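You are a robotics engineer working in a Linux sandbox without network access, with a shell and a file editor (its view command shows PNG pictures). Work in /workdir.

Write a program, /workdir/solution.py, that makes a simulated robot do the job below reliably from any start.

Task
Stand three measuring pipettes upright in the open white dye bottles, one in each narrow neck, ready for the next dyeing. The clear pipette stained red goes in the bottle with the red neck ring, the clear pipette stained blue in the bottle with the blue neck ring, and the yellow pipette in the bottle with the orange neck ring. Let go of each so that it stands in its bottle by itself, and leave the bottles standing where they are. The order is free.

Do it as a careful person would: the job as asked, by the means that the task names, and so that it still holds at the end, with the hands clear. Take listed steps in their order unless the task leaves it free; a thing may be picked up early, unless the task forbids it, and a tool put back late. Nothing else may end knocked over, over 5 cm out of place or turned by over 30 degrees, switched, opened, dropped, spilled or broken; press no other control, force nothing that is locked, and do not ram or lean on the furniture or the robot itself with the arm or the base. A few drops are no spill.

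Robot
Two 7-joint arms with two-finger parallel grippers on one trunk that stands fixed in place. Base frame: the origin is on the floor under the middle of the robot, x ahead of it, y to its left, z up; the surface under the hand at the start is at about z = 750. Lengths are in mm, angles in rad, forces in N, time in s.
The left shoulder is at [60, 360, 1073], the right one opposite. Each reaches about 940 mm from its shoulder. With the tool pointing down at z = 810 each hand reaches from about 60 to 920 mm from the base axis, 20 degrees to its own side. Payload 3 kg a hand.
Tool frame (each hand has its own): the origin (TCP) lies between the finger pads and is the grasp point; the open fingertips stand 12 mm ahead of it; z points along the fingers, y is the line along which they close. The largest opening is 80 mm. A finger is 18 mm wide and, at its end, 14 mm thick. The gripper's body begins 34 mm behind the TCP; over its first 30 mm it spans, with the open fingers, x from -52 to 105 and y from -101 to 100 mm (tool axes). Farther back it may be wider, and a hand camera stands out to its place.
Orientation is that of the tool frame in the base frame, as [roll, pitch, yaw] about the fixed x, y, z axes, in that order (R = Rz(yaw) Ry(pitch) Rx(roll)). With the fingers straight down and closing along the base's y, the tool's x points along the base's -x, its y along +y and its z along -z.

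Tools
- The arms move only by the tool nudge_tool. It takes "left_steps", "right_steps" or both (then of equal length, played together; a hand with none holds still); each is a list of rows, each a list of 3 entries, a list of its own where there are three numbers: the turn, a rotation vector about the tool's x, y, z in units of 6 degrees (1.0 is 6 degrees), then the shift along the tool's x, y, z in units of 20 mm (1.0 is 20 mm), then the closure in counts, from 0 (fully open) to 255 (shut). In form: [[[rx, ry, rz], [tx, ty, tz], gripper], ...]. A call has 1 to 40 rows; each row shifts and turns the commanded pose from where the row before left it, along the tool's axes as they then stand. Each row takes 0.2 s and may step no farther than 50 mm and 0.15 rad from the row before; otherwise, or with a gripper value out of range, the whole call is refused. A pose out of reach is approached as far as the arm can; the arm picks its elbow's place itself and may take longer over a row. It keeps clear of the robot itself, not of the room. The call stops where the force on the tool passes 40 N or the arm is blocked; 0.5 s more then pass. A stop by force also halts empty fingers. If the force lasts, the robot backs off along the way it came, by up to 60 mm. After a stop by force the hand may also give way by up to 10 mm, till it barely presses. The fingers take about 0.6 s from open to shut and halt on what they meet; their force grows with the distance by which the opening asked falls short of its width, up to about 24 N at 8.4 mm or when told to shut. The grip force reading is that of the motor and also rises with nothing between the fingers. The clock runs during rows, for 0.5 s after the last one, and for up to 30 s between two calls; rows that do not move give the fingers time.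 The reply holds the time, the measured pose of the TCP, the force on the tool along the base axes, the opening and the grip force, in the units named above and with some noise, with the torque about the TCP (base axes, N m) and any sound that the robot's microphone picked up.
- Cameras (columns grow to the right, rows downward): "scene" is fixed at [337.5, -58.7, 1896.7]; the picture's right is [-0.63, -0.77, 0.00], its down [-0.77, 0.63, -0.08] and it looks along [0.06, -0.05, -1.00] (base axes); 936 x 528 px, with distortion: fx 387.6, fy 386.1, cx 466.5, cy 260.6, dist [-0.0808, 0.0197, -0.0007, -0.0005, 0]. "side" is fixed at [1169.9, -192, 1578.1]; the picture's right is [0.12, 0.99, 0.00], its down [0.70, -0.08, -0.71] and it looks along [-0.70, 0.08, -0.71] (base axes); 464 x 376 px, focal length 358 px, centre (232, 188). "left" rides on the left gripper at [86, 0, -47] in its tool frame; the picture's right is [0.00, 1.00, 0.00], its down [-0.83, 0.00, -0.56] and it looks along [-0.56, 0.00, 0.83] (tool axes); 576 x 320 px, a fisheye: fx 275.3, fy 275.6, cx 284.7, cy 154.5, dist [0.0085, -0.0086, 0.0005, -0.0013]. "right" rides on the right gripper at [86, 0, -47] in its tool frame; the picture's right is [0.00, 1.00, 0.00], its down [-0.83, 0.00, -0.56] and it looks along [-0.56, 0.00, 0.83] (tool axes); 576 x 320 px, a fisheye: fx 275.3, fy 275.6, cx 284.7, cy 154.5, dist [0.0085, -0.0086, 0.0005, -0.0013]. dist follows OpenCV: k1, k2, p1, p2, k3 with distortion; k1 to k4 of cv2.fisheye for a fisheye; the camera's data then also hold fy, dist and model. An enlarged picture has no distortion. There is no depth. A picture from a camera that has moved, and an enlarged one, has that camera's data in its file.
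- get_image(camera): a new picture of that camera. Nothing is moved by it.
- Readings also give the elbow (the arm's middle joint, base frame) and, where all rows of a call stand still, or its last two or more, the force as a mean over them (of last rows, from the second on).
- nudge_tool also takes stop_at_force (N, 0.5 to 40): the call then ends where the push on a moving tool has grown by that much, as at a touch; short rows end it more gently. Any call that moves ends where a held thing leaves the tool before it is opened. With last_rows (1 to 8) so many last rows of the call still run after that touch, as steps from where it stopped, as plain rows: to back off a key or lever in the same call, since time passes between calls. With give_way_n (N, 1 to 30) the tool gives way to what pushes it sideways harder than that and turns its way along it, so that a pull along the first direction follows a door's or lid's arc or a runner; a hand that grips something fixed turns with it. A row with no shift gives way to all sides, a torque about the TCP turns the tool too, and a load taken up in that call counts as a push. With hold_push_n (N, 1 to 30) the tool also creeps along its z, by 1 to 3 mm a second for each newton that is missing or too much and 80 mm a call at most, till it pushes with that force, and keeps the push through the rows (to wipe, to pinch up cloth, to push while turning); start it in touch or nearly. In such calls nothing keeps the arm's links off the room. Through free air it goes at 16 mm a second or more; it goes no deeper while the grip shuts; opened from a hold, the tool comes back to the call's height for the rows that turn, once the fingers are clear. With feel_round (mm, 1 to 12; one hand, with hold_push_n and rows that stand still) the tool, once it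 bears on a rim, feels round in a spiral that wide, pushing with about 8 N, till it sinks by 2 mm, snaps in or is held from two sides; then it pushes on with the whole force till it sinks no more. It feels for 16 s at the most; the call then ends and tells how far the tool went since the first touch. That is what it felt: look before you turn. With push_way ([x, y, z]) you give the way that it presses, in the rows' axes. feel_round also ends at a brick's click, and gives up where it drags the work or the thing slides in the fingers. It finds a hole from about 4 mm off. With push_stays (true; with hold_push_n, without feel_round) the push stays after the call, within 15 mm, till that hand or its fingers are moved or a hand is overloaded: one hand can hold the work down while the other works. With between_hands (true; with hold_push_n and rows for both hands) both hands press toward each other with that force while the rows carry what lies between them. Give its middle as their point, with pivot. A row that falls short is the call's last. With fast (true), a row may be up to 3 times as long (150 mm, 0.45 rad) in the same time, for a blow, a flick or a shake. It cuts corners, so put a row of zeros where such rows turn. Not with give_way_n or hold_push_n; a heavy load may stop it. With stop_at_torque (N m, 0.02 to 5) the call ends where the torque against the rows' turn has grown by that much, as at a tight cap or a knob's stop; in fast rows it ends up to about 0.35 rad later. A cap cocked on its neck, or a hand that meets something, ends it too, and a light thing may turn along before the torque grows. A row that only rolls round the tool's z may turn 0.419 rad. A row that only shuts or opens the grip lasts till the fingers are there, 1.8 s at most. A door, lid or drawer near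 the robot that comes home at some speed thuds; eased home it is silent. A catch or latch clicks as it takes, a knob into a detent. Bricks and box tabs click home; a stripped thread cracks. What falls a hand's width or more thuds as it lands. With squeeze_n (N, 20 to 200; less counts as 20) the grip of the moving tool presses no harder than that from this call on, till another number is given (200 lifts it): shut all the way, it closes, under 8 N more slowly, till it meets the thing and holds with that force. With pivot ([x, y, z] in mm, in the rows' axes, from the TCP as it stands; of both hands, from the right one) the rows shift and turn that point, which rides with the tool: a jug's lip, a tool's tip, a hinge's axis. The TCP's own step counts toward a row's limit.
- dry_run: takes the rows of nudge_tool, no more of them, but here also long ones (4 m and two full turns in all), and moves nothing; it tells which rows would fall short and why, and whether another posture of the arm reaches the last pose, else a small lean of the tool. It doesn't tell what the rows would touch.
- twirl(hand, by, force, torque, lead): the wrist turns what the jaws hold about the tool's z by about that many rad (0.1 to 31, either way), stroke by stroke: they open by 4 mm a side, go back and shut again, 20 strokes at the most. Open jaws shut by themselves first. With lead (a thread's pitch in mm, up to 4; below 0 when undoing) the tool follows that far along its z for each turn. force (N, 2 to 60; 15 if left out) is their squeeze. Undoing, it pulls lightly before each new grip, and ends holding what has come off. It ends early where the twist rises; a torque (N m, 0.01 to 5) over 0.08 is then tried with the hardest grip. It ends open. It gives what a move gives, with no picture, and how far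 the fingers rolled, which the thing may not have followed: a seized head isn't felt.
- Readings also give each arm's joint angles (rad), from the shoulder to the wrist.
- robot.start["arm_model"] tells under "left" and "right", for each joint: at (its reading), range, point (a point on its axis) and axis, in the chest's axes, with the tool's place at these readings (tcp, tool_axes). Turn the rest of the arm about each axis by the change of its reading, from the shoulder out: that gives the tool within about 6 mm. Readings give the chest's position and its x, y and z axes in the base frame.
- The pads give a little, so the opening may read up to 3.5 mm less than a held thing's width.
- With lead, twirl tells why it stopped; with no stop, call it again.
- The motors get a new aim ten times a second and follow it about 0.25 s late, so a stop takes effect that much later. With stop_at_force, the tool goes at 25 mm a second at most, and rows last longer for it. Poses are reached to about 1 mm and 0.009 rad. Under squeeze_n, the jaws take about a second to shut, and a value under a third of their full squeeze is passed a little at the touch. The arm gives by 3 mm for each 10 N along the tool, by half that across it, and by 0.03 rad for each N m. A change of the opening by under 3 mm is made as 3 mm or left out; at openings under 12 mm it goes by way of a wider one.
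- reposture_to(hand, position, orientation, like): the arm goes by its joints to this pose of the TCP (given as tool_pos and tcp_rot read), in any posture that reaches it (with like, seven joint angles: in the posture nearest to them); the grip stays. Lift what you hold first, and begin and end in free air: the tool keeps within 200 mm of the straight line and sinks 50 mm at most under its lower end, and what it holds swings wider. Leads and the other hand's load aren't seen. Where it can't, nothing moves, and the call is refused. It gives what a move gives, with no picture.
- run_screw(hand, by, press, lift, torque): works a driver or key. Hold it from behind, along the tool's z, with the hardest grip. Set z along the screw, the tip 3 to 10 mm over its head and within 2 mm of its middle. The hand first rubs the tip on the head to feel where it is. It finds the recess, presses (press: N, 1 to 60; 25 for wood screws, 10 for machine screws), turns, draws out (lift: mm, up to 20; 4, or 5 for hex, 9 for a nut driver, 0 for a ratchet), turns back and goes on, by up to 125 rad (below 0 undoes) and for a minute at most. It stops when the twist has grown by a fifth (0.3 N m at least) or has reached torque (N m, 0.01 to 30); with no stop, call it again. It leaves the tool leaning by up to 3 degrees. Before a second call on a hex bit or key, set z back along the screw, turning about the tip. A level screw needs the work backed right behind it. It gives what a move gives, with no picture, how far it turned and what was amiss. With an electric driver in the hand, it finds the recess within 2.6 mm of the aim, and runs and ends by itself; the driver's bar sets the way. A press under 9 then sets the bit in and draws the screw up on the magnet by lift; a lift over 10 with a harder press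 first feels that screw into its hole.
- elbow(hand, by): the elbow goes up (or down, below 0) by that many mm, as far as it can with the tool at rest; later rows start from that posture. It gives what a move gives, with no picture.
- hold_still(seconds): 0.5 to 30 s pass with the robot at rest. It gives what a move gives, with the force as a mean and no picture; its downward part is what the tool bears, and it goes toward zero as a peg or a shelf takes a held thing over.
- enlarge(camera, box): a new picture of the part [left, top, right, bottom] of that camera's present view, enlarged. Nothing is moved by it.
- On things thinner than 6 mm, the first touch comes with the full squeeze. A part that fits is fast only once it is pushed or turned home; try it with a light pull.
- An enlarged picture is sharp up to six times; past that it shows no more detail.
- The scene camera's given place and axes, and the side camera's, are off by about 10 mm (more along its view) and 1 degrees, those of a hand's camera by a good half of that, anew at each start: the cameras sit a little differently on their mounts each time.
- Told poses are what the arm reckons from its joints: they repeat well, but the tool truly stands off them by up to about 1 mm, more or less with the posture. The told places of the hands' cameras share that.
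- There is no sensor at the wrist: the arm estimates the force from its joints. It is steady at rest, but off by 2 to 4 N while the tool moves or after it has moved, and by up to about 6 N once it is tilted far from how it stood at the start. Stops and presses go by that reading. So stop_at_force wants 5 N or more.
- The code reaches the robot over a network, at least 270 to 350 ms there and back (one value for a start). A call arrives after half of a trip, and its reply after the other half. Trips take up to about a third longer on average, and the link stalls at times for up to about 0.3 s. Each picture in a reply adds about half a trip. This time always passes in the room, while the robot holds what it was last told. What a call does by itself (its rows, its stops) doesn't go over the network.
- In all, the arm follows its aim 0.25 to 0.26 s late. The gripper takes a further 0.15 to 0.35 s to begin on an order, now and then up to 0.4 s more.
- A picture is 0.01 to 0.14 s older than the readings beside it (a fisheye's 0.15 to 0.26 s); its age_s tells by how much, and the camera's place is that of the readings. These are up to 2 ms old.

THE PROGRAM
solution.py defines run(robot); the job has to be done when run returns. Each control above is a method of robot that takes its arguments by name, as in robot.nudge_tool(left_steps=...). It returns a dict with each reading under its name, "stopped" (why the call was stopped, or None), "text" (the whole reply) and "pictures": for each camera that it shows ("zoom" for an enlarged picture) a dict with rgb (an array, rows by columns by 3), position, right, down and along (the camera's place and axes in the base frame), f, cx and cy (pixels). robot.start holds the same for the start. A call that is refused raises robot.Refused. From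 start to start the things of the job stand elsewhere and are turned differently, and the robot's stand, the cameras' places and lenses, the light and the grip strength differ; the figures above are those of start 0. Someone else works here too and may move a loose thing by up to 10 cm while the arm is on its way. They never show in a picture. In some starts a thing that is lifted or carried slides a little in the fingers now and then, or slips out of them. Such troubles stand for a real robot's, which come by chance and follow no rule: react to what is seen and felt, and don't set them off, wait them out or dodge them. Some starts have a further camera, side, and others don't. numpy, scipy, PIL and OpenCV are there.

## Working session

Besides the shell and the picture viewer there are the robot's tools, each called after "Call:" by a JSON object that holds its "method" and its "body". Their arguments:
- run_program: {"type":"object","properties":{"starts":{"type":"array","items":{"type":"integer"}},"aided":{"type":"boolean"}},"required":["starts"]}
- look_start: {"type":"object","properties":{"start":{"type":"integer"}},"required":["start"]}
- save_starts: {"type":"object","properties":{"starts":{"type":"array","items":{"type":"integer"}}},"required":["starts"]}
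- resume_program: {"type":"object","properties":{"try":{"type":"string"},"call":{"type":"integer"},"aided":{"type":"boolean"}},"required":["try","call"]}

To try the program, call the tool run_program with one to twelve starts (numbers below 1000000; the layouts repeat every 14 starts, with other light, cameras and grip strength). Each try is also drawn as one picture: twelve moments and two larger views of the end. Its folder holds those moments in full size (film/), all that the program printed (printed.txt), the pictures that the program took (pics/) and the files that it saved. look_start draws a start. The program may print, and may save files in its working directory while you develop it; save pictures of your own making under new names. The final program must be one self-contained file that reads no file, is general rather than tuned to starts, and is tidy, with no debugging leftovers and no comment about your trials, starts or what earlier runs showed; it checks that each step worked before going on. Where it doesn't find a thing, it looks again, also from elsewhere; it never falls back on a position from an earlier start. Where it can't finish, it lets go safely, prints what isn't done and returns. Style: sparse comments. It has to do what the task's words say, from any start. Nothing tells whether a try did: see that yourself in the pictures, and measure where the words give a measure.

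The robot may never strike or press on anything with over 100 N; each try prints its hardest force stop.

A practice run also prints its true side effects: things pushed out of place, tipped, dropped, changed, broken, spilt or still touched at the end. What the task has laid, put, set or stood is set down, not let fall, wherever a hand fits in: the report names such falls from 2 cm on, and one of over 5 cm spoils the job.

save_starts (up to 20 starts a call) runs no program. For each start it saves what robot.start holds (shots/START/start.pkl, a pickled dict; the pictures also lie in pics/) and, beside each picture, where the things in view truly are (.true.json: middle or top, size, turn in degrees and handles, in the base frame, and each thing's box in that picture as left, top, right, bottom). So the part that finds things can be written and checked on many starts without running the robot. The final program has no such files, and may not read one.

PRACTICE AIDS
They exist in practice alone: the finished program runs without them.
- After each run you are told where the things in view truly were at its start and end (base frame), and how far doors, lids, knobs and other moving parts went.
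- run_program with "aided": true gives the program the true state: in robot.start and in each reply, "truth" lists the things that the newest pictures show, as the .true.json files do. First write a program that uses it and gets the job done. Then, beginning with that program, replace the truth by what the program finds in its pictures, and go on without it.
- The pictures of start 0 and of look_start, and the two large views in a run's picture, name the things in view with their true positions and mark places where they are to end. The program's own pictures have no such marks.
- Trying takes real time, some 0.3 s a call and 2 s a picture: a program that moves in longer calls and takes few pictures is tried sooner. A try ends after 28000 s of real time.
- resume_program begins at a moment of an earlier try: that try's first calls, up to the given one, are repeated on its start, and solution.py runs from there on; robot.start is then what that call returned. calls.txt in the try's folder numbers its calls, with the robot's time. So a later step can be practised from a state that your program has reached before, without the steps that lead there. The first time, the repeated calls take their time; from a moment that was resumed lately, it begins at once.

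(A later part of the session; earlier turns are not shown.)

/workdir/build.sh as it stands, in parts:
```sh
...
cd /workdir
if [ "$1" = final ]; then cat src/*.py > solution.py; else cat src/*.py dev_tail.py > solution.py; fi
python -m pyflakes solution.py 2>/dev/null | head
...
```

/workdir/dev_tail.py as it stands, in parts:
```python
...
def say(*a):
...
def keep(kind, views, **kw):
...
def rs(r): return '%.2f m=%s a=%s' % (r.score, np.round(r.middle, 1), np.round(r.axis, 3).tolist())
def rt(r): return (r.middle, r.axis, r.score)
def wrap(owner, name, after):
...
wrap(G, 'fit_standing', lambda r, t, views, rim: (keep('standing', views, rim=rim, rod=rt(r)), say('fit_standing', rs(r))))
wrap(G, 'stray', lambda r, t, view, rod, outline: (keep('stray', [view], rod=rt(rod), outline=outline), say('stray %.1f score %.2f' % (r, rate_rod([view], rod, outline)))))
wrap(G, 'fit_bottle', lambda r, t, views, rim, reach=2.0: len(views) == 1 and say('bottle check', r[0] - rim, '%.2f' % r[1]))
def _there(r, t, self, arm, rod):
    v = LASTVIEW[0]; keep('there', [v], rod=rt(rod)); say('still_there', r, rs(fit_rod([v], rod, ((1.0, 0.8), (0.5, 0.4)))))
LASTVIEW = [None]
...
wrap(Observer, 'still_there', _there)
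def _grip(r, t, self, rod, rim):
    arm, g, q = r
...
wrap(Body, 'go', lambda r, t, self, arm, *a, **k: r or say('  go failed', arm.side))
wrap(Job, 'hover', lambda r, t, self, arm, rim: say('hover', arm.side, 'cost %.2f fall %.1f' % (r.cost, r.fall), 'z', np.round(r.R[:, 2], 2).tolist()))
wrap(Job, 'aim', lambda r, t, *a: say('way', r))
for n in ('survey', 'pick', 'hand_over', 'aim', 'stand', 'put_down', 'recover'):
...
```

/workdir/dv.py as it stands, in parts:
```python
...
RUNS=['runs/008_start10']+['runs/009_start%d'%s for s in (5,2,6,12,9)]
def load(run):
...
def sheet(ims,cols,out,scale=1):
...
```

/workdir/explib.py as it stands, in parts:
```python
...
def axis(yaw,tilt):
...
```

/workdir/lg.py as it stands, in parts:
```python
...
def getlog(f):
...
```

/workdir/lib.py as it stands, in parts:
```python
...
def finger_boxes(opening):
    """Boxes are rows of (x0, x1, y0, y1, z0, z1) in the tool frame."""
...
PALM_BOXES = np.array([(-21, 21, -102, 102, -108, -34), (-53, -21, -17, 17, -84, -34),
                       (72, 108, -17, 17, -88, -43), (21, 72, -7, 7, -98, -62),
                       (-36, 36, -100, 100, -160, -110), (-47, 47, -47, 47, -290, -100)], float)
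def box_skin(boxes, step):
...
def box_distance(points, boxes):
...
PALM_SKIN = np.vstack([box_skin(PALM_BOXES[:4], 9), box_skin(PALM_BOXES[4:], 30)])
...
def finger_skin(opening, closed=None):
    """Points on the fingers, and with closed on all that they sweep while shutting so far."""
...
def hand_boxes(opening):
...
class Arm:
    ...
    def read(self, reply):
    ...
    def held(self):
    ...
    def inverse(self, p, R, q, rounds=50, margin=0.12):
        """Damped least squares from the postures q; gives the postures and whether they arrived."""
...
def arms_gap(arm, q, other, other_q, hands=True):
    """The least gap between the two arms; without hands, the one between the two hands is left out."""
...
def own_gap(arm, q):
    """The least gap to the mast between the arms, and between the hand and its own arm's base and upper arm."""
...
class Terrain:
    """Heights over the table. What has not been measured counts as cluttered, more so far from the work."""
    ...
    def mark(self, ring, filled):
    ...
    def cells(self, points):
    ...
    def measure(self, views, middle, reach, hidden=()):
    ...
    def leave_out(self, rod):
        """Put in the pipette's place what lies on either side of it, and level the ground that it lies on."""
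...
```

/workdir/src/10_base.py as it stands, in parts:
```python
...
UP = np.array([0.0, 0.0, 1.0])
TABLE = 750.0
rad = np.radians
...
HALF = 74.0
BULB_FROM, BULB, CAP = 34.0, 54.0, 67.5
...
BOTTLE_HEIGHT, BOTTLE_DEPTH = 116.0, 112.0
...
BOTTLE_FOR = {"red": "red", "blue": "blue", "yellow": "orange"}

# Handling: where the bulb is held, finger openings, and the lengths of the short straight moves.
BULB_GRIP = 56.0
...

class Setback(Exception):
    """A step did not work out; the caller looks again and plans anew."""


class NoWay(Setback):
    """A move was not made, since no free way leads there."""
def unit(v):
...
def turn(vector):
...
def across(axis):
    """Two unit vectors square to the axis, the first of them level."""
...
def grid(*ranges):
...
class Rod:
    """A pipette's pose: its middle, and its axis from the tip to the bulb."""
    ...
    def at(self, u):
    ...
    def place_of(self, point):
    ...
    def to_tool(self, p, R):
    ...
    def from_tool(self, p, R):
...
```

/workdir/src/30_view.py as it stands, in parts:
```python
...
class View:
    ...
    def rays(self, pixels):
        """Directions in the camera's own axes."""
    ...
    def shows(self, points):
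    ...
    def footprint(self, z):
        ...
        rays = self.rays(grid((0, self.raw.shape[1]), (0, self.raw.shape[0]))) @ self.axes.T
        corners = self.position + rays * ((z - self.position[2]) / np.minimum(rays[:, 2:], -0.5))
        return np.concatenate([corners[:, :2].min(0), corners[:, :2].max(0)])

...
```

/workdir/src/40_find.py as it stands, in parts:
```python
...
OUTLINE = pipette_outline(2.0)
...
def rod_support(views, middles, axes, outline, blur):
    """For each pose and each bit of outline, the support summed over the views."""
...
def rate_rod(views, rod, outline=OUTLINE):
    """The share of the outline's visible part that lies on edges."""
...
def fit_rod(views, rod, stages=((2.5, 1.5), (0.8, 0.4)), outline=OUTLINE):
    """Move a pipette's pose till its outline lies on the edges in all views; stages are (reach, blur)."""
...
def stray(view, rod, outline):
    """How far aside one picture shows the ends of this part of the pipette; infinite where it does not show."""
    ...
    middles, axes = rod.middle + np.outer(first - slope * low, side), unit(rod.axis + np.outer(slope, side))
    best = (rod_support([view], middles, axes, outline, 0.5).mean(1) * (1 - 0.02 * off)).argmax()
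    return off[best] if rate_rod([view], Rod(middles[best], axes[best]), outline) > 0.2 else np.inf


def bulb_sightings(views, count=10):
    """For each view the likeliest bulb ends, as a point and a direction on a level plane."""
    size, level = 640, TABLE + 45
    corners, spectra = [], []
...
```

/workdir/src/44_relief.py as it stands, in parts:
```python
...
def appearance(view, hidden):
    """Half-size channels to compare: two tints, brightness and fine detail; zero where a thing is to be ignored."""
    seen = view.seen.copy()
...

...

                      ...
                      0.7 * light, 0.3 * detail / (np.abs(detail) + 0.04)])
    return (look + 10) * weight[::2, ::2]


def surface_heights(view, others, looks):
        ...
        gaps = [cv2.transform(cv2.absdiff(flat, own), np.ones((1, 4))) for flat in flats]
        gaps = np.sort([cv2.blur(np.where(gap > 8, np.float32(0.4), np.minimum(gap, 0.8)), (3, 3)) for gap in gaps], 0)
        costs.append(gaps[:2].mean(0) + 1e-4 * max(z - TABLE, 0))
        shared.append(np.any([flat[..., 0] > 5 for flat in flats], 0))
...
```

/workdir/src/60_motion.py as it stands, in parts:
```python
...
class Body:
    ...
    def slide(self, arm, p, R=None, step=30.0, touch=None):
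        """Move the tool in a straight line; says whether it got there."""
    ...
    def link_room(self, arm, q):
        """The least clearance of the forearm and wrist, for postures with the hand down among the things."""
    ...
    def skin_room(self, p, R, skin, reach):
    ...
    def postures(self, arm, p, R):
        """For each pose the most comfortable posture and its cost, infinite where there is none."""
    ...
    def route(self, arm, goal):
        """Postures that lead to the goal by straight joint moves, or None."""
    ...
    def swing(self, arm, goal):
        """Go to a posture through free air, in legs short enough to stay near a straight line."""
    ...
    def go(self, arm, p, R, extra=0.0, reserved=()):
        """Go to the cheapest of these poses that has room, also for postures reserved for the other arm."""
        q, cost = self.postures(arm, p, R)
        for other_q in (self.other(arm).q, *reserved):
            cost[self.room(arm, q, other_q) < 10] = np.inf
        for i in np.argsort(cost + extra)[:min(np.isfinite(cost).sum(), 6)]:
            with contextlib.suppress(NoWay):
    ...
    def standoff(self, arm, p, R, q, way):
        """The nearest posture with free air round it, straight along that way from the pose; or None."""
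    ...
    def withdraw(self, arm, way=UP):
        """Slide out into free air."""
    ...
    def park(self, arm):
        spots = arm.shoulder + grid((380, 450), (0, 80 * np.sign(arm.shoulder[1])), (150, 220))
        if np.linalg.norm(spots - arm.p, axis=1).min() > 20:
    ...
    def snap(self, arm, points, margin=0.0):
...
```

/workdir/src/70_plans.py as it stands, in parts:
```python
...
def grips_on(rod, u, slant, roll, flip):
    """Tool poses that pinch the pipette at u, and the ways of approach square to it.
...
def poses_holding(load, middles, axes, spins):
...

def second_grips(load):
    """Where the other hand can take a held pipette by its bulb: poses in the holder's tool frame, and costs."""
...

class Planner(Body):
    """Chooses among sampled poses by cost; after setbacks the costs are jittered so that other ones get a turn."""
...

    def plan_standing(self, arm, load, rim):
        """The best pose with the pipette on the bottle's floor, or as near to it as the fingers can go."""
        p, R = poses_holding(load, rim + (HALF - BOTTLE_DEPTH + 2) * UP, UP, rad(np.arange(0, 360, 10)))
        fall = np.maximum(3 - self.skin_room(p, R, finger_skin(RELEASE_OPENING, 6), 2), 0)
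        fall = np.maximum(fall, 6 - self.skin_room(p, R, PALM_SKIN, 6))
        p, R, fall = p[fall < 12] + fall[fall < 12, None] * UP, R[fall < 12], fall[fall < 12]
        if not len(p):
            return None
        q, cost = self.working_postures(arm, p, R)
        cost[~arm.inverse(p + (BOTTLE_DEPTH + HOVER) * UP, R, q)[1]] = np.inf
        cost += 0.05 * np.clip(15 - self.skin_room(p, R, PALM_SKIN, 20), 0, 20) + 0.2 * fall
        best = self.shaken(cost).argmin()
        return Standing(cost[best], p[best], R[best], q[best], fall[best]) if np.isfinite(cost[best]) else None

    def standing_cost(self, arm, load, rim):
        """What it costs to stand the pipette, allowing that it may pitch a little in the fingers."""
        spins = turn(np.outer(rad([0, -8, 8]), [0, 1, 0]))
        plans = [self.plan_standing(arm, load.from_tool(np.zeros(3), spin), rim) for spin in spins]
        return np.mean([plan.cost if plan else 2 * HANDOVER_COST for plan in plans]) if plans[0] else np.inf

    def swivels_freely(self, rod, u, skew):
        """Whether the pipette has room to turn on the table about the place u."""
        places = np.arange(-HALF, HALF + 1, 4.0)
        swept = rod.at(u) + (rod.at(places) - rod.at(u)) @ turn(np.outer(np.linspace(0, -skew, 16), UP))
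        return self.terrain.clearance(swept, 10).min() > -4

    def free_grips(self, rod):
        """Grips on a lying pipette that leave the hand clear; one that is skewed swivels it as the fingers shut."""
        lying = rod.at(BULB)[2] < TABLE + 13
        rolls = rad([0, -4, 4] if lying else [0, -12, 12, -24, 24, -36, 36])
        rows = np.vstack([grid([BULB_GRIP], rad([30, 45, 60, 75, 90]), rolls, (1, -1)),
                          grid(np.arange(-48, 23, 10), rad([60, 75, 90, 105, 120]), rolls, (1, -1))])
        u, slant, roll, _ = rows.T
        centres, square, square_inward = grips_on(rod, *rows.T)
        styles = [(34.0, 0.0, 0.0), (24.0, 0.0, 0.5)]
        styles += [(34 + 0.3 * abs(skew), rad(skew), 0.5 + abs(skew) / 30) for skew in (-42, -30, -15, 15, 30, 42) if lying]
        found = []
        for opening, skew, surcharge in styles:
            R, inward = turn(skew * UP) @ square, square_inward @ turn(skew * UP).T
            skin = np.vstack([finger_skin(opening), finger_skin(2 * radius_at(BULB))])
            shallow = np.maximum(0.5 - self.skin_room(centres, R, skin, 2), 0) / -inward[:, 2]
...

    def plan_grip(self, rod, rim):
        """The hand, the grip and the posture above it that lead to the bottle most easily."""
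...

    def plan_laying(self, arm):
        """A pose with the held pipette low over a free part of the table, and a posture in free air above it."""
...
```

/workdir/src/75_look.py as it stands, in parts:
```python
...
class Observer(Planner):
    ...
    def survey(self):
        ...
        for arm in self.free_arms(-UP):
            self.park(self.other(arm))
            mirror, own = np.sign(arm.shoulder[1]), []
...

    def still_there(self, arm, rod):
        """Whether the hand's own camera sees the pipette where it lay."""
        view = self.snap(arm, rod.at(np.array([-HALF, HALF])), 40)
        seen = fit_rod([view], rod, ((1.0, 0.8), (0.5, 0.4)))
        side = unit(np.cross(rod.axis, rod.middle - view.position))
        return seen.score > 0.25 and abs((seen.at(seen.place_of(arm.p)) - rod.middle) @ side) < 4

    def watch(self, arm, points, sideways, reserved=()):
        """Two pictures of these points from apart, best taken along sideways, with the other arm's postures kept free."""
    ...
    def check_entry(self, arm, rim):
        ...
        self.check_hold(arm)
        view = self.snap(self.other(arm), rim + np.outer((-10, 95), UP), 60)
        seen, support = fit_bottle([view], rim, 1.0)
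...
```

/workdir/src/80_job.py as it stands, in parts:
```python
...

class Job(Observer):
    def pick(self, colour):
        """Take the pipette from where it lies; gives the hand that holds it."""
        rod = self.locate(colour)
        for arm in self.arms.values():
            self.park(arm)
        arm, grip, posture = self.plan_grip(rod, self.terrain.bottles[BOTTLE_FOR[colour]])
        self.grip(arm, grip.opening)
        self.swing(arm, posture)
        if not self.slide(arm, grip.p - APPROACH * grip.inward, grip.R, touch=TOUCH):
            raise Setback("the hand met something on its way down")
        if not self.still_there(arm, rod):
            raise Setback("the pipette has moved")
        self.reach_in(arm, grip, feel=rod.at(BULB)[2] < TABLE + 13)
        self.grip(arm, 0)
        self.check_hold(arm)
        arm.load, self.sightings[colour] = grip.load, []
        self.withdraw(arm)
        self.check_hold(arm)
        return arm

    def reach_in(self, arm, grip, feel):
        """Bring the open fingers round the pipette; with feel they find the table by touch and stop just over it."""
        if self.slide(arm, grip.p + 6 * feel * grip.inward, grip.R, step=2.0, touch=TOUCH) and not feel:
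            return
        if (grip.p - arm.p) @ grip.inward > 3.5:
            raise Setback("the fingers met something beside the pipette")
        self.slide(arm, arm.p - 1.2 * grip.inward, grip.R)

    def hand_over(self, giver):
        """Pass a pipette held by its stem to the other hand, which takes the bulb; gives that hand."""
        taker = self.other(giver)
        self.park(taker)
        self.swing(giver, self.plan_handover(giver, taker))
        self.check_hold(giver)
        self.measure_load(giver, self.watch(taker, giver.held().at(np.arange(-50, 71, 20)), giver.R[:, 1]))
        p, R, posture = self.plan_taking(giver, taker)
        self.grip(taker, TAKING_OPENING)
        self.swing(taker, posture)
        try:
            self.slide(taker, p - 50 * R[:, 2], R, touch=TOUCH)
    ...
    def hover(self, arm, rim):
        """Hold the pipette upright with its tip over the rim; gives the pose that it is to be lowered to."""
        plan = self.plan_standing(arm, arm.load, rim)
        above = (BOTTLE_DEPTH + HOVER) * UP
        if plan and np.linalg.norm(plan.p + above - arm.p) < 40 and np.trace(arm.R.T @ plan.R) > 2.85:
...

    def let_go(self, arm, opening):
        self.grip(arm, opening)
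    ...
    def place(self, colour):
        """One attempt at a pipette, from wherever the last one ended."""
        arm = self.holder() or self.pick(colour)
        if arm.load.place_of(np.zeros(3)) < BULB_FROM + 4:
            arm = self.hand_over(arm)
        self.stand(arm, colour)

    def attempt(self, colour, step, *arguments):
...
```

View /workdir/v/a.png

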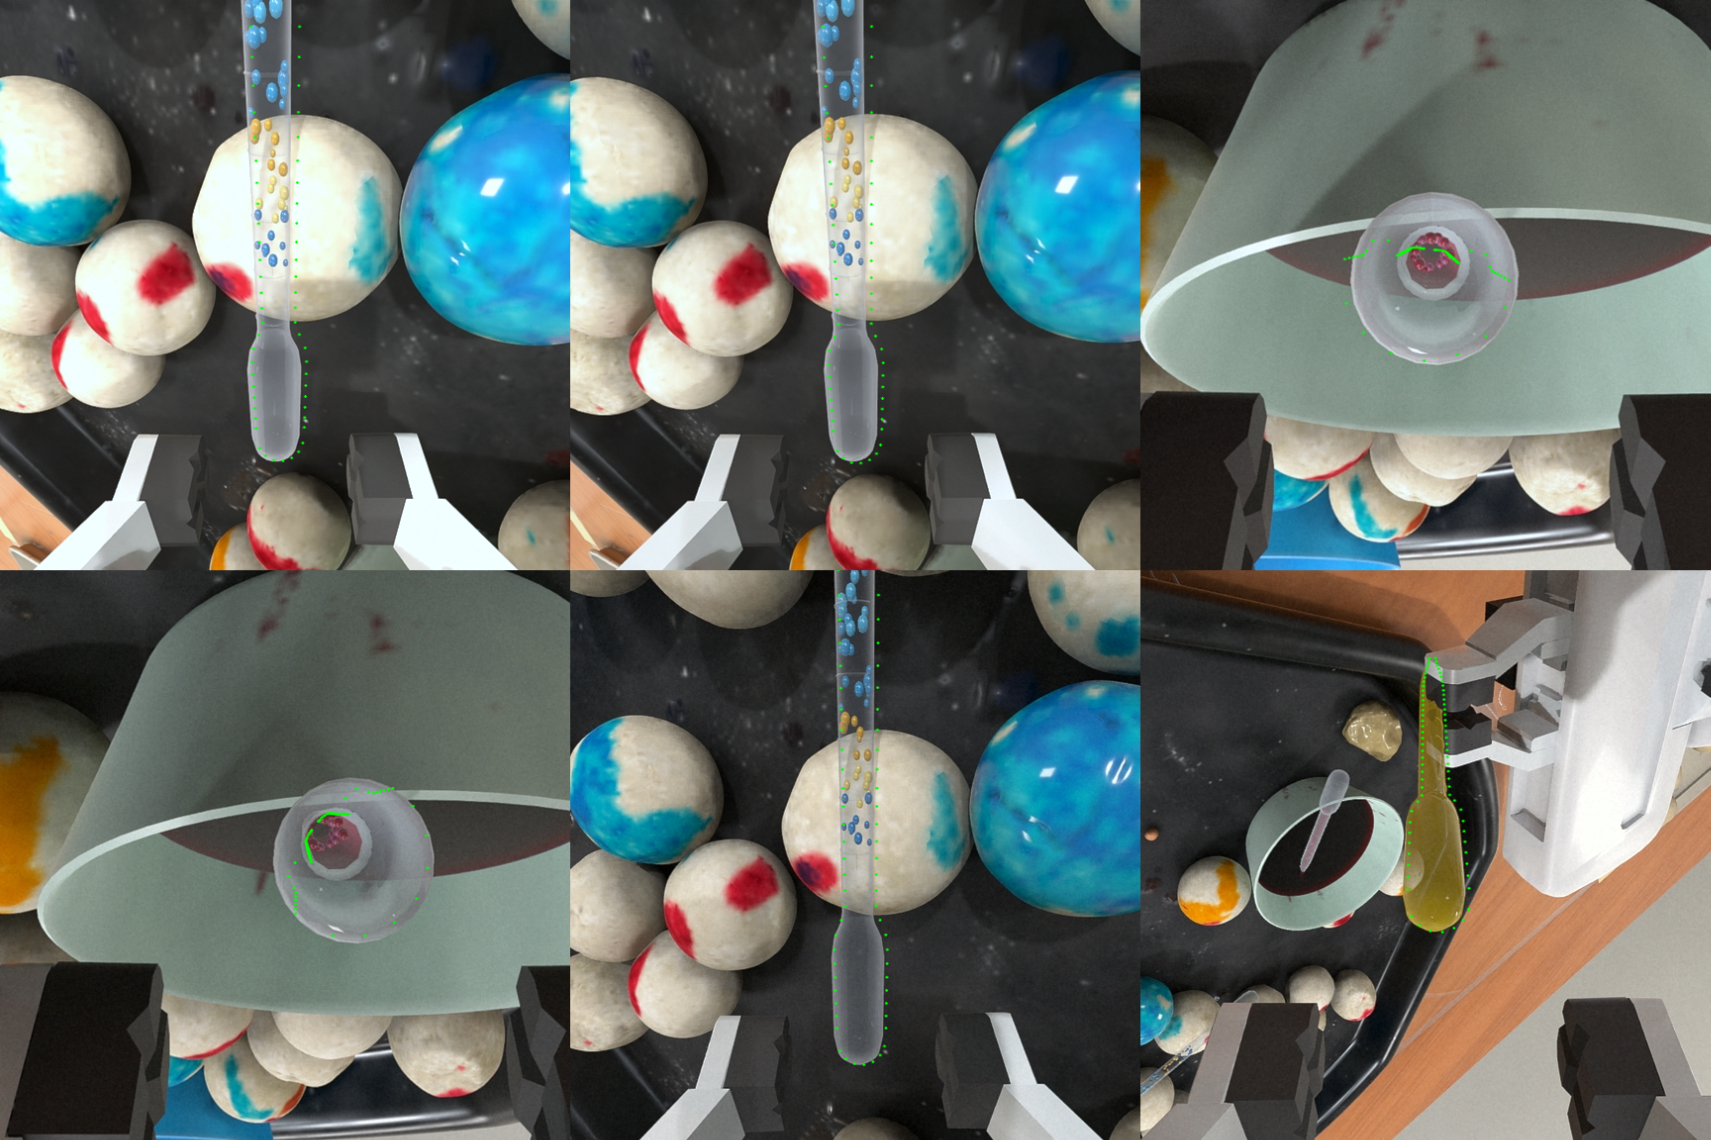

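```bash
cd /workdir && cp -r src src_v1 && python - <<'EOF'
def sub(f, a, b, n=1):
    s=open(f).read(); assert s.count(a)==n,(f,a,s.count(a)); open(f,'w').write(s.replace(a,b))
def cut(f, a, b, new=''):
    s=open(f).read(); i=s.index(a); j=s.index(b,i) if b else len(s); open(f,'w').write(s[:i]+new+s[j:])
sub('src/30_view.py','np.minimum(rays[:, 2:], -0.5)','np.minimum(rays[:, 2:], -0.25)')
cut('src/10_base.py','# Handling:','class Setback','''# A squeeze on the bulb would squirt out the dye, so these are held by the stem till the tip is in the bottle.
WET = ("red", "blue")

# Handling: where the bulb is held, finger openings, the lengths of the short straight moves, and forces.
BULB_GRIP = 56.0
TAKING_OPENING, RELEASE_OPENING = 36.0, 48.0
APPROACH, HOVER, ENTRY, RETREAT = 24.0, 22.0, 40.0, 160.0
SEATED = BOTTLE_DEPTH - 2
SQUEEZE, TOUCH = 20, 6
HANDOVER_COST = 2.0

Grip = collections.namedtuple("Grip", "cost p R inward opening load kind")
Standing = collections.namedtuple("Standing", "cost p R q depth")


''')
cut('src/70_plans.py','def second_grips','class Planner','''def by_stem(load):
    return load.place_of(np.zeros(3)) < BULB_FROM + 4


def backwards(R):
    return -unit(R[:, 2] * [1, 1, 0])


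def second_grips(load):
    """Where the other hand can take a held pipette by its bulb: poses in the holder's tool frame, and costs."""
    rolls = rad(np.arange(0, 360, 30))
    slant, roll, flip = np.vstack([grid([0], rolls, [1]), grid([rad(40)], rolls, (1, -1))]).T
    level, upper = across(load.axis)
    p, R, _ = grips_on(load, BULB_GRIP + 2, slant, np.arctan2(level[1], upper[1]) + roll, flip)
    skin = np.vstack([box_skin(PALM_BOXES[:4], 20), box_skin(finger_boxes(TAKING_OPENING), 11), box_skin(finger_boxes(6), 11)])
    boxes = np.vstack([hand_boxes(TAKING_OPENING), finger_boxes(6)])
    ahead = unit(UP - load.axis * load.axis[2])
    gaps = np.min([box_distance(place(p + shift, R, skin), boxes).min(1)
                   for shift in (0, 40 * load.axis, 30 * ahead)], axis=0)
    cost = 0.5 * np.abs(np.sin(roll)) + 0.3 * slant + 0.1 * np.maximum(16 - gaps, 0)
    return p[gaps > 7], R[gaps > 7], cost[gaps > 7]


''')
cut('src/70_plans.py','    def plan_standing','    def swivels_freely','''    def plan_standing(self, arm, load, rim):
        """The best pose with the pipette on the bottle's floor or, if it is held by the stem, part way in."""
        depth, slack = (ENTRY, ENTRY - 14) if by_stem(load) else (SEATED, 12)
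        p, R = poses_holding(load, rim + (HALF - depth) * UP, UP, rad(np.arange(0, 360, 15)))
        short = np.maximum(3 - self.skin_room(p, R, finger_skin(RELEASE_OPENING, 6), 2), 0)
        short = np.maximum(short, 6 - self.skin_room(p, R, PALM_SKIN, 6))
        p, R, short = (part[short < slack] for part in (p + short[:, None] * UP, R, short))
        if not len(p):
            return None
        q, cost = self.working_postures(arm, p, R)
        cost[~arm.inverse(p + 135 * UP, R, q)[1]] = np.inf
        cost += 0.05 * np.clip(15 - self.skin_room(p, R, PALM_SKIN, 20), 0, 20) + 2 * short / slack
        cost += np.clip(np.linalg.norm(R - arm.R, axis=(1, 2)), 0, 0.3) * (load is arm.load)
        cost, best = self.shaken(cost), None
        grips = second_grips(load) if by_stem(load) else None
        for i in np.argsort(cost)[:np.isfinite(cost).sum()]:
            if best and cost[i] > best.cost - 1:
                break
            plan = Standing(cost[i], p[i], R[i], q[i], depth - short[i])
            if grips:
                taking = self.plan_taking(arm, plan, grips)
                plan = taking and plan._replace(cost=cost[i] + taking.cost)
            if plan and (not best or plan.cost < best.cost):
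                best = plan
        return best

    def plan_taking(self, giver, held, grips):
        """The pose in which the other hand takes the bulb from the giver, who then backs out of its way down."""
        taker = self.other(giver)
        path = held.p + np.outer(np.linspace(0, RETREAT, 6), backwards(held.R))
        out, reached = giver.inverse(path[-1] + np.outer((0, 80), UP), held.R, [held.q] * 2)
        if (not len(grips[2]) or not reached.all() or own_gap(giver, out).min() < 0
                or self.link_room(giver, out).min() < 5 or self.skin_room(path, held.R[None], PALM_SKIN, 6).min() < 4):
            return None
        p, R = held.p + grips[0] @ held.R.T, held.R @ grips[1]
        q, cost = self.postures(taker, p, R)
        seated = p - (SEATED - held.depth) * UP
        low, reached = taker.inverse(seated, R, q, rounds=12)
        high, reached_high = taker.inverse(p + 100 * UP, R, q, rounds=12)
        gap = np.min([arms_gap(taker, own, giver, other[None], hands=False)
                      for own, other in ((q, held.q), (high, held.q), (q, out[0]), (q, out[1]))], axis=0)
        clear = (reached & reached_high & (gap > 15) & (self.link_room(taker, low) > 5)
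                 & (self.skin_room(seated, R, PALM_SKIN, 6) > 6))
        cost = self.shaken(np.where(clear, cost + grips[2] + np.maximum(50 - gap, 0) / 50, np.inf))
        best = cost.argmin()
        return Standing(cost[best], p[best], R[best], q[best], held.depth) if clear.any() and cost[best] < np.inf else None

    def standing_cost(self, arm, load, rim):
        """What it costs to stand the pipette, allowing that a bulb may pitch a little in the fingers."""
        spins = turn(np.outer(rad([0] if by_stem(load) else [0, -8, 8]), [0, 1, 0]))
        plans = [self.plan_standing(arm, load.from_tool(np.zeros(3), spin), rim) for spin in spins]
        if not plans[0]:
            return np.inf
        return np.mean([plan.cost if plan else 8.0 for plan in plans]) + HANDOVER_COST * by_stem(load)

''')
sub('src/70_plans.py','def free_grips(self, rod):','def free_grips(self, rod, wet):')
sub('src/70_plans.py','''        rows = np.vstack([grid([BULB_GRIP], rad([30, 45, 60, 75, 90]), rolls, (1, -1)),
                          grid(np.arange(-48, 23, 10), rad([60, 75, 90, 105, 120]), rolls, (1, -1))])
''','''        rows = grid(np.arange(-48, 13, 10), rad([60, 75, 90, 105, 120]), rolls, (1, -1))
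        if not wet:
            rows = np.vstack([rows, grid([BULB_GRIP], rad([30, 45, 60, 75, 90]), rolls, (1, -1))])
''')
cut('src/70_plans.py','    def plan_grip','    def plan_laying','''    def plan_grip(self, rod, rim, wet):
        """The hand, the grip and the posture above it that lead to the bottle most easily."""
        grips = self.free_grips(rod, wet)
        if not grips:
            raise Setback("no grip has room round the pipette")
        options = []
        for arm in self.arms.values():
            q, cost = self.working_postures(arm, np.array([g.p for g in grips]), np.array([g.R for g in grips]))
            cost = self.shaken(cost + [grip.cost for grip in grips])
            options += [(cost[i], arm, grips[i], q[i]) for i in np.nonzero(np.isfinite(cost))[0]]
        onward, totals = {}, []
        for cost, arm, grip, q in sorted(options, key=lambda option: option[0] + HANDOVER_COST * by_stem(option[2].load)):
            key = arm.side, grip.kind
            alike = sum(known[0] == arm.side and known[1][1:] == grip.kind[1:] for known in onward)
            least = cost + (HANDOVER_COST + 1) * by_stem(grip.load)
            if key not in onward and alike < 2 and least < min((total[0] for total in totals), default=np.inf):
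                onward[key] = self.standing_cost(arm, grip.load, rim)
            totals.append((cost + onward.get(key, np.inf), cost, arm, grip, q))
        for _, _, arm, grip, q in sorted(totals, key=lambda total: total[:2])[:25]:
            arm.load = grip.load
            posture = self.standoff(arm, grip.p - APPROACH * grip.inward, grip.R, q, UP)
            arm.load = None
            if posture is not None and self.route(arm, posture) is not None:
                return arm, grip, posture
        raise Setback("neither hand reaches a grip on the pipette")

''')
sub('src/60_motion.py','grid((380, 450), (0, 80 * np.sign(arm.shoulder[1])), (150, 220))','grid((330, 400), np.sign(arm.shoulder[1]) * np.array([180, 110]), (170, 240))')
cut('src/40_find.py','''    best = (rod_support([view], middles, axes, outline, 0.5)''','\n\ndef bulb_sightings','''    best = (rod_support([view], middles, axes, outline, 0.5).mean(1) * (1 - 0.02 * off)).argmax()
    seen = fit_rod([view], Rod(middles[best], axes[best]), ((0.5, 0.3),), outline)
    return off[best] if seen.score > 0.22 else np.inf
''')
cut('src/75_look.py','    def still_there','    def watch','''    def still_there(self, arm, rod):
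        """Whether the hand's own camera sees the pipette where it lay."""
        view = self.snap(arm, rod.at(np.array([-HALF, HALF])), 40)
        shown = OUTLINE[view.shows(rod.at(OUTLINE[:, 0]))]
        return len(shown) > 30 and stray(view, rod, shown) < 5

''')
sub('src/75_look.py','''view = self.snap(self.other(arm), rim + np.outer((-10, 95), UP), 60)''','''view = self.snap(self.other(arm), np.array([rim - 10 * UP, arm.held().at(BULB_FROM)]), 60)''')
cut('src/80_job.py','class Job','    def let_go','''class Job(Observer):
    def pick(self, colour):
        """Take the pipette from where it lies; gives the hand that holds it."""
        rod = self.locate(colour)
        for arm in self.arms.values():
            self.park(arm)
        arm, grip, posture = self.plan_grip(rod, self.terrain.bottles[BOTTLE_FOR[colour]], colour in WET)
        before = grip.p - APPROACH * grip.inward
        self.grip(arm, grip.opening)
        self.swing(arm, posture)
        self.approach(arm, before + 50 * UP, grip.R)
        if not self.still_there(arm, rod):
            raise Setback("the pipette is not where it lay")
        self.approach(arm, before, grip.R)
        self.reach_in(arm, grip, feel=rod.at(BULB)[2] < TABLE + 13)
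        self.grip(arm, 0)
        self.check_hold(arm)
        arm.load, self.sightings[colour] = grip.load, []
        self.withdraw(arm)
        self.check_hold(arm)
        return arm

    def approach(self, arm, p, R):
        if not self.slide(arm, p, R, touch=TOUCH):
            raise Setback(f"the {arm.side} hand met something on its way")

    def reach_in(self, arm, grip, feel):
        """Bring the open fingers round the pipette; with feel they find the table by touch and stop just over it."""
        if self.slide(arm, grip.p + 6 * feel * grip.inward, grip.R, step=2.0, touch=TOUCH) and not feel:
            return
        if (grip.p - arm.p) @ grip.inward > 3.5:
            raise Setback("the fingers met something beside the pipette")
        self.slide(arm, arm.p - 1.2 * grip.inward, grip.R)

    def come_down(self, arm, p, R, q):
        """Go through free air to above this pose, and from there straight down to it."""
        posture = self.standoff(arm, p, R, q, UP)
        if posture is None:
            raise NoWay(f"the {arm.side} hand has no room over the bottle")
        self.swing(arm, posture)
        self.approach(arm, p, R)

    def hover(self, arm, rim):
        """Hold the pipette upright with its tip over the rim; gives the pose that it is to be lowered to."""
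        watcher = self.other(arm)
        with self.imagine_parked(watcher):
            plan = self.plan_standing(arm, arm.load, rim)
        if not plan:
            raise Setback("the hands have no room at the bottle")
        above = plan.p + (plan.depth + HOVER) * UP
        if np.linalg.norm(above - arm.p) < 40 and np.trace(arm.R.T @ plan.R) > 2.85:
            self.approach(arm, above, plan.R)
        else:
            self.park(watcher)
            self.withdraw(arm)
            self.come_down(arm, above, plan.R, plan.q)
        return plan

    def aim(self, arm, ring):
        """Hover and correct till the other hand sees the pipette in line with the neck; gives the way down."""
        for _ in range(5):
            plan = self.hover(arm, self.terrain.bottles[ring])
            self.check_hold(arm)
            points = self.terrain.bottles[ring] + np.outer((-10, 0, 20, 45, 70, 95), UP)
            if by_stem(arm.load):
                points = np.vstack([points[:3], arm.held().at(np.array([-50, 35, 55, HALF]))])
            views = self.watch(self.other(arm), points, arm.R[:, 1], [plan.q, (plan.q + arm.q) / 2])
            self.measure_load(arm, views)
            if ring not in self.note_bottles(views):
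                self.withdraw(arm)
                self.survey()
                continue
            misses = arm.held().at(np.array([-HALF, HALF])) - self.terrain.bottles[ring]
            descent, room = misses[0, 2] + plan.depth, arm.p[2] - plan.p[2]
            if np.linalg.norm(misses[:, :2], axis=1).max() < 4 and misses[0, 2] > 8 and descent < room + 6:
                return -np.append(misses[:, :2].mean(0), min(descent, room))
        raise Setback("the pipette does not come to rest over the neck")

    def hand_over(self, giver, depth):
        """With the tip that deep in the bottle, the other hand takes the pipette by its bulb; gives that hand."""
        taker = self.other(giver)
        plan = self.plan_taking(giver, Standing(0.0, giver.p, giver.R, giver.q, depth), second_grips(giver.load))
        if not plan:
            raise Setback("the other hand does not reach the bulb")
        self.grip(taker, TAKING_OPENING)
        try:
            self.come_down(taker, plan.p, plan.R, plan.q)
            self.check_hold(giver)
            self.grip(taker, 0)
            self.check_hold(taker)
        except Setback:
            self.grip(taker, TAKING_OPENING)
            self.withdraw(taker)
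            self.park(taker)
            raise
        taker.load = giver.held().to_tool(taker.p, taker.R)
        self.let_go(giver, TAKING_OPENING)
        self.slide(giver, giver.p + 30 * backwards(giver.R), touch=TOUCH)
        self.slide(giver, giver.p + (RETREAT - 30) * backwards(giver.R), step=15.0)
        self.withdraw(giver)
        self.park(giver)
        return taker

    def stand(self, arm, colour):
        """Lower the held pipette onto its bottle's floor and let go."""
        ring = BOTTLE_FOR[colour]
        way = self.aim(arm, ring)
        rim, bottom, R = self.terrain.bottles[ring], arm.p + way, arm.R

        def depth():
            return rim[2] - arm.held().at(-HALF)[2]

        for stop in (-6, ENTRY):
            self.approach(arm, np.append(bottom[:2], max(bottom[2], arm.p[2] + depth() - stop)), R)
            self.check_entry(arm, rim)
        if by_stem(arm.load):
            arm = self.hand_over(arm, depth())
            bottom, R = arm.p - (SEATED - depth()) * UP, arm.R
        self.check_hold(arm)
        if not self.slide(arm, bottom, R, touch=TOUCH) and arm.p[2] - bottom[2] > 15:
            raise Setback("the pipette met something in the bottle")
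        self.let_go(arm, RELEASE_OPENING)
        self.slide(arm, arm.p + 70 * UP, R, step=15.0)
        self.terrain.mark(ring, filled=True)
        self.withdraw(arm)

''')
sub('src/80_job.py','''        arm = self.holder() or self.pick(colour)
        if arm.load.place_of(np.zeros(3)) < BULB_FROM + 4:
            arm = self.hand_over(arm)
        self.stand(arm, colour)
''','''        self.stand(self.holder() or self.pick(colour), colour)
''')
sub('src/80_job.py','''        watcher = self.other(arm)
        with self.imagine_parked(watcher):
            plan = self.plan_standing(arm, arm.load, rim)
''','''        plan = self.plan_standing(arm, arm.load, rim)
''')
sub('src/80_job.py','self.park(watcher)','self.park(self.other(arm))')
sub('src/70_plans.py','''        q, cost = self.postures(arm, p, R)
        other = self.other(arm)
        return q, np.where((self.link_room(arm, q) > 5) & (arms_gap(arm, q, other, other.q) > 15), cost, np.inf)
''','''        q, cost = self.postures(arm, p, R)
        return q, np.where(self.link_room(arm, q) > 5, cost, np.inf)
''')
sub('dev_tail.py',"def _grip(r, t, self, rod, rim):","def _grip(r, t, self, rod, rim, wet):")
sub('dev_tail.py',"'cost %.2f fall %.1f' % (r.cost, r.fall)","'%.0fs cost %.2f depth %.1f' % (t, r.cost, r.depth)")
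sub('dev_tail.py',"""    v = LASTVIEW[0]; keep('there', [v], rod=rt(rod)); say('still_there', r, rs(fit_rod([v], rod, ((1.0, 0.8), (0.5, 0.4)))))""","""    say('still_there', r)""")
sub('dev_tail.py',"say('stray %.1f score %.2f' % (r, rate_rod([view], rod, outline)))","say('stray %.1f score %.2f' % (r, fit_rod([view], rod, ((1.2, 0.8), (0.5, 0.3)), outline).score))")
sub('dev_tail.py',"wrap(Job, 'aim'","wrap(Observer, 'watch', lambda r, t, *a, **k: keep('watch', r))\nwrap(Job, 'come_down', lambda r, t, self, arm, p, R, q: say('come_down', arm.side, p, 'z', np.round(R[:, 2], 2).tolist(), 'x', np.round(R[:, 0], 2).tolist()))\nwrap(Job, 'aim'")
EOF
cat > t_plan.py <<'EOF'
from dv import *
import time
class Fake:
    def __init__(s,start): s.start=start
def parked(P):
    for arm in P.arms.values():
        spot=arm.shoulder+[330,180*np.sign(arm.shoulder[1]),170]; q,_=P.postures(arm,spot[None],np.diag([-1.,1,-1])[None]); arm.q=q[0]; arm.p=spot; arm.R=np.diag([-1.,1,-1])
def setup(run):
    d=pickle.load(open(run+'/data.pkl','rb'))
    P=Planner(Fake(d['start'])); parked(P)
    P.terrain.bottles,out=pickle.load(open(run+'/terr.pkl','rb'))
    P.terrain.work=[o[0] for o in out.values()]
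    return P,out
def describe(P,r,rim,wet):
    t=time.time()
    try:
        arm,g,q=P.plan_grip(r,rim,wet)
        s='%s u=%d a=%.0f flip=%d roll=%d open=%d cost %.2f off %.1f'%(arm.side,g.kind[0],np.degrees(g.kind[1]),g.kind[2],np.degrees(np.arcsin(g.R[2,1])),g.opening,g.cost,np.linalg.norm(g.p-r.at(g.kind[0])))
        t=time.time()-t; pl=P.plan_standing(arm,g.load,rim)
        if pl:
            s+=' | stand %.2f z=%s depth %.0f'%(pl.cost,pl.R[:,2],pl.depth)
            if by_stem(g.load):
                tk=P.plan_taking(arm,pl,second_grips(g.load)); s+=' | take %.2f z=%s y=%s'%(tk.cost,tk.R[:,2],tk.R[:,1])
        else: s+=' NO STANDING'
    except Setback as e:
        s=str(e); t=time.time()-t
    return '%4.1fs '%t+s
def one(run):
    cv2.setNumThreads(1)
    P,out=setup(run); L=[]
    for n,(m,a,H) in out.items():
        c=n.split('-')[0].split()[0]
        r=Rod(m,a); P.terrain.measured=H.copy(); P.terrain.filled={'yellow':set(),'red':{'orange'},'blue':{'orange','red'}}[c]; P.terrain.leave_out(r)
        L.append('%s %s %s'%(run[-7:],n[:4],describe(P,r,P.terrain.bottles[BOTTLE_FOR[c]],c in WET)))
    return '\n'.join(L)
if __name__=='__main__':
    import multiprocessing as mp
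    with mp.Pool(2) as p:
        for s in p.imap(one,RUNS): print(s,flush=True)
EOF
OMP_NUM_THREADS=1 OPENBLAS_NUM_THREADS=1 python t_plan.py
```

```text
start10 yell  0.9s left u=56 a=75 flip=-1 roll=3 open=34 cost 1.42 off 9.7 | stand 0.33 z=[-0.93 -0.25 -0.26] depth 110
start10 red-  0.7s right u=-8 a=60 flip=-1 roll=10 open=24 cost 1.78 off 11.8 NO STANDING
start10 blue  1.7s right u=-18 a=75 flip=-1 roll=35 open=34 cost 2.56 off 10.9 | stand 2.53 z=[-0.84  0.48 -0.26] depth 40 | take 2.12 z=[ 0.56 -0.32 -0.77] y=[-0.5  -0.87 -0.  ]
_start5 yell  0.9s left u=56 a=90 flip=1 roll=0 open=34 cost 0.89 off 6.1 | stand 2.13 z=[-0.97  0.26 -0.  ] depth 103
_start5 red-  2.9s right u=2 a=75 flip=1 roll=10 open=34 cost 1.20 off 10.3 | stand 1.42 z=[-0.84  0.48 -0.26] depth 40 | take 0.87 z=[-0.  0. -1.] y=[0.5  0.87 0.  ]
_start5 blue  2.0s right u=-18 a=90 flip=-1 roll=0 open=34 cost 0.19 off 1.2 | stand 2.78 z=[-0.87  0.5  -0.  ] depth 40 | take 1.40 z=[ 0.56 -0.32 -0.77] y=[-0.5  -0.87  0.  ]
_start2 yell  0.4s left u=-48 a=105 flip=-1 roll=0 open=34 cost 1.78 off 11.5 NO STANDING
_start2 red-  2.2s right u=-8 a=75 flip=1 roll=-10 open=24 cost 1.26 off 7.4 | stand 1.41 z=[-0.48  0.84 -0.26] depth 40 | take 0.72 z=[ 0. -0. -1.] y=[0.87 0.5  0.  ]
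_start2 blue  2.5s right u=-28 a=90 flip=-1 roll=11 open=34 cost 0.22 off 0.0 | stand 3.06 z=[-0.87  0.5  -0.  ] depth 33 | take 1.09 z=[ 0. -0. -1.] y=[0.87 0.5  0.  ]
_start6 yell  2.0s right u=-38 a=60 flip=1 roll=0 open=46 cost 3.11 off 11.7 | stand 3.54 z=[-0.61  0.61 -0.5 ] depth 19 | take 1.28 z=[ 0. -0. -1.] y=[ 0.71  0.71 -0.  ]
_start6 red-  2.4s right u=-8 a=75 flip=1 roll=-10 open=24 cost 1.75 off 10.3 | stand 1.36 z=[-0.84  0.48 -0.26] depth 40 | take 0.76 z=[ 0.  0. -1.] y=[0.5  0.87 0.  ]
_start6 blue  2.3s right u=-28 a=90 flip=-1 roll=23 open=34 cost 0.59 off 2.4 | stand 2.96 z=[-0.5   0.87 -0.  ] depth 33 | take 0.88 z=[ 0. -0. -1.] y=[-0.5  -0.87  0.  ]
start12 yell  1.1s left u=56 a=75 flip=1 roll=3 open=43 cost 3.54 off 10.1 | stand 1.14 z=[-0.93  0.25 -0.26] depth 110
start12 red-  2.6s right u=-8 a=75 flip=1 roll=-10 open=24 cost 1.70 off 8.4 | stand 1.41 z=[-0.48  0.84 -0.26] depth 40 | take 0.72 z=[-0.  0. -1.] y=[0.87 0.5  0.  ]
start12 blue  2.1s right u=-28 a=90 flip=-1 roll=11 open=34 cost 0.31 off 0.0 | stand 3.06 z=[-0.87  0.5  -0.  ] depth 33 | take 1.09 z=[ 0. -0. -1.] y=[0.87 0.5  0.  ]
_start9 yell  0.6s left u=56 a=75 flip=1 roll=0 open=38 cost 2.41 off 7.6 | stand 0.76 z=[-0.93  0.25 -0.26] depth 110
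_start9 red-  3.0s right u=-28 a=60 flip=1 roll=0 open=34 cost 0.93 off 10.6 | stand 3.06 z=[-0.61  0.61 -0.5 ] depth 29 | take 1.63 z=[ 0. -0. -1.] y=[ 0.71  0.71 -0.  ]
_start9 blue  2.1s right u=-18 a=90 flip=-1 roll=0 open=34 cost 0.00 off 1.3 | stand 2.73 z=[-0.71  0.71 -0.  ] depth 40 | take 1.27 z=[ 0.62 -0.17 -0.77] y=[-0.26 -0.97  0.  ]
```

```bash
cd /workdir && cat > t_show.py <<'EOF'
from t_plan import *
def show(H,r,half=80,lo=750,hi=830):
    T=Terrain(); rows,cols=T.cells([r.middle[:2]-half,r.middle[:2]+half]); h=H[slice(*rows),slice(*cols)].astype(np.float32)
    im=cv2.applyColorMap(np.clip((np.nan_to_num(h,nan=lo)-lo)/(hi-lo)*255,0,255).astype(np.uint8),cv2.COLORMAP_TURBO)[...,::-1].copy(); im[np.isnan(h)]=255
    k=400/len(h); im=cv2.resize(im,(400,400),interpolation=cv2.INTER_NEAREST)
    for u in range(-70,75,10):
        p=((r.at(float(u))[:2]-T.ORIGIN)/2-[cols[0],rows[0]]+.5)*k; cv2.circle(im,tuple(p.astype(int)),3 if u==0 else 1,(255,255,255),-1)
    return im
if __name__=='__main__':
    ims=[]
    for run in RUNS:
        P,out=setup(run); m,a,H=out['red-stained pipette']; r=Rod(m,a); P.terrain.measured=H.copy(); P.terrain.leave_out(r); ims.append(show(P.terrain.measured,r))
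    for f in ('runs/012_start16/terr_069.pkl','runs/012_start20/terr_071.pkl','runs/011_start5/terr_103.pkl'):
        d=pickle.load(open(f,'rb')); ims.append(show(d['measured'],Rod(*d['rod'])))
    sheet(ims,3,'v/a.png',1)
EOF
python t_show.py
```

```text
(no output)
```

View /workdir/v/a.png

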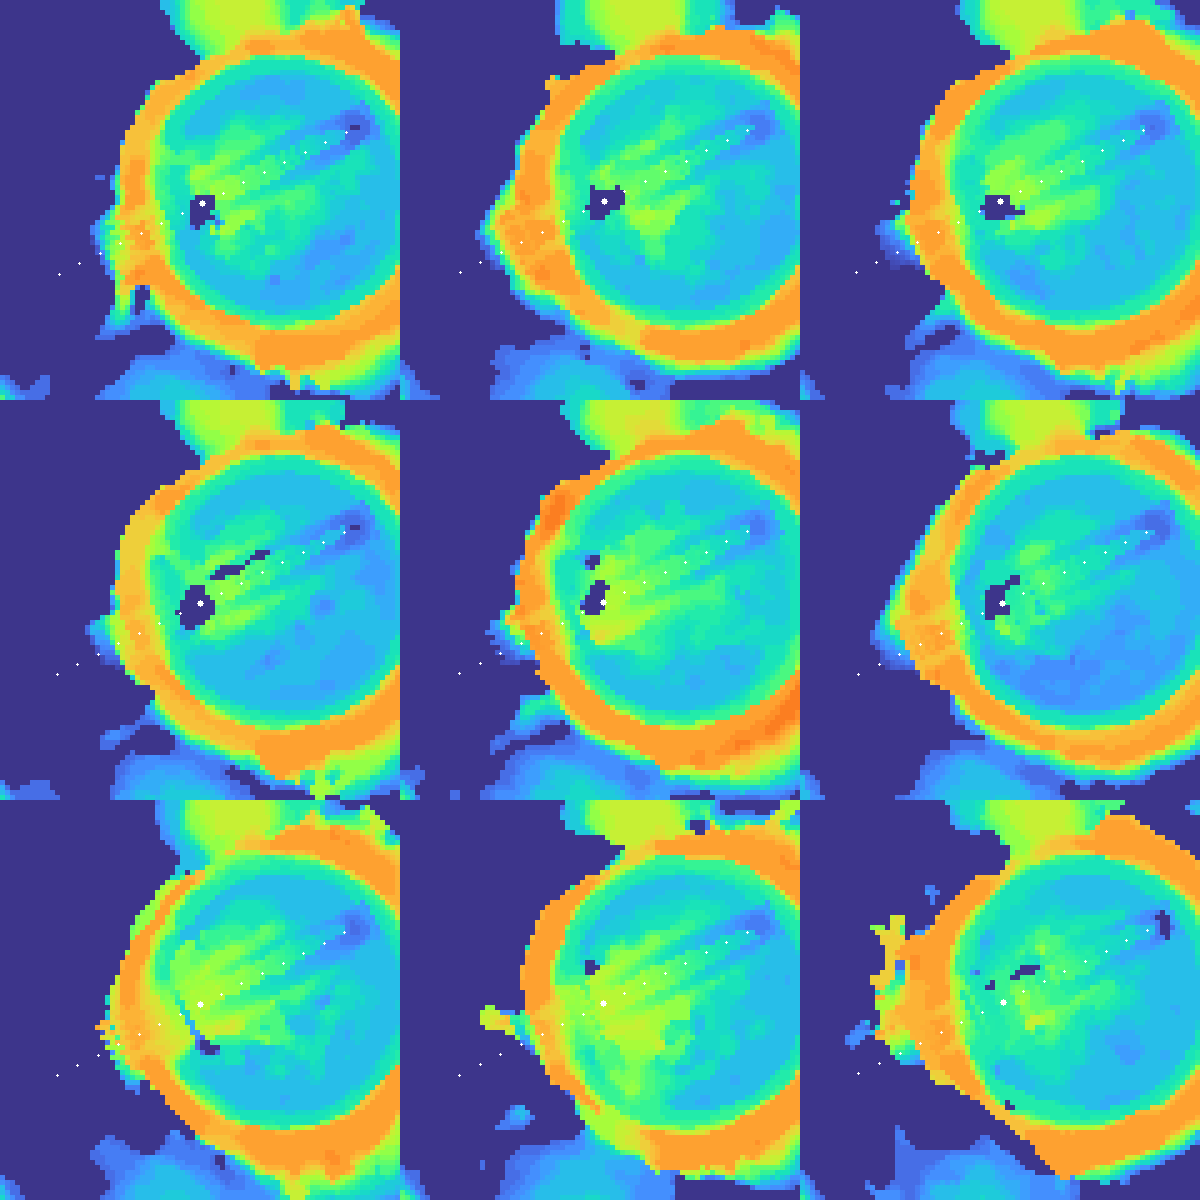

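```bash
cd /workdir && cp src/44_relief.py /tmp/relief_old.py && python - <<'EOF'
def sub(f, a, b, n=1):
    s=open(f).read(); assert s.count(a)==n,(f,a,s.count(a)); open(f,'w').write(s.replace(a,b))
f='src/44_relief.py'
sub(f,'''    """Half-size channels to compare: two tints, brightness and fine detail; zero where a thing is to be ignored."""''','''    """Half-size channels to compare: two tints, brightness and fine detail.

    They lie near 10, at zero where the fingers are, and far below zero behind the hidden pipettes."""''')
sub(f,'''    return (look + 10) * weight[::2, ::2]''','''    return (look + 10) * weight[::2, ::2] - np.float32(1e4) * (view.seen > seen)[::2, ::2, None]''')
sub(f,'''        gaps = np.sort([cv2.blur(np.where(gap > 8, np.float32(0.4), np.minimum(gap, 0.8)), (3, 3)) for gap in gaps], 0)
''','''        gaps = [np.where(gap > 8, np.where(gap > 50, *np.float32([HID, 0.4])), np.minimum(gap, 0.8)) for gap in gaps]
        gaps = np.sort([cv2.blur(gap * (own[..., 0] > 5), (3, 3)) for gap in gaps], 0)
''')
EOF
cat > t_halo.py <<'EOF'
from t_show import *
from lg import getlog
def job(a):
    cv2.setNumThreads(1)
    f,hid=a; lib.HID=hid
    d,V=getlog(f); r=Rod(*d['rods'][0]); T=Terrain(); T.measure(V,r.at(CAP-50),190,[r]); T.leave_out(r)
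    return show(T.measured,r)
if __name__=='__main__':
    import multiprocessing as mp
    F=['runs/012_start16/log_069_rods.pkl','runs/012_start20/log_071_rods.pkl','runs/012_start16/log_110_rods.pkl','runs/012_start16/log_030_rods.pkl']
    with mp.Pool(2) as p: ims=p.map(job,[(f,h) for h in (0.4,0.15,0.07) for f in F])
    sheet(ims,4,'v/a.png',1)
EOF
OMP_NUM_THREADS=1 OPENBLAS_NUM_THREADS=1 python t_halo.py
```

```text
(no output)
```

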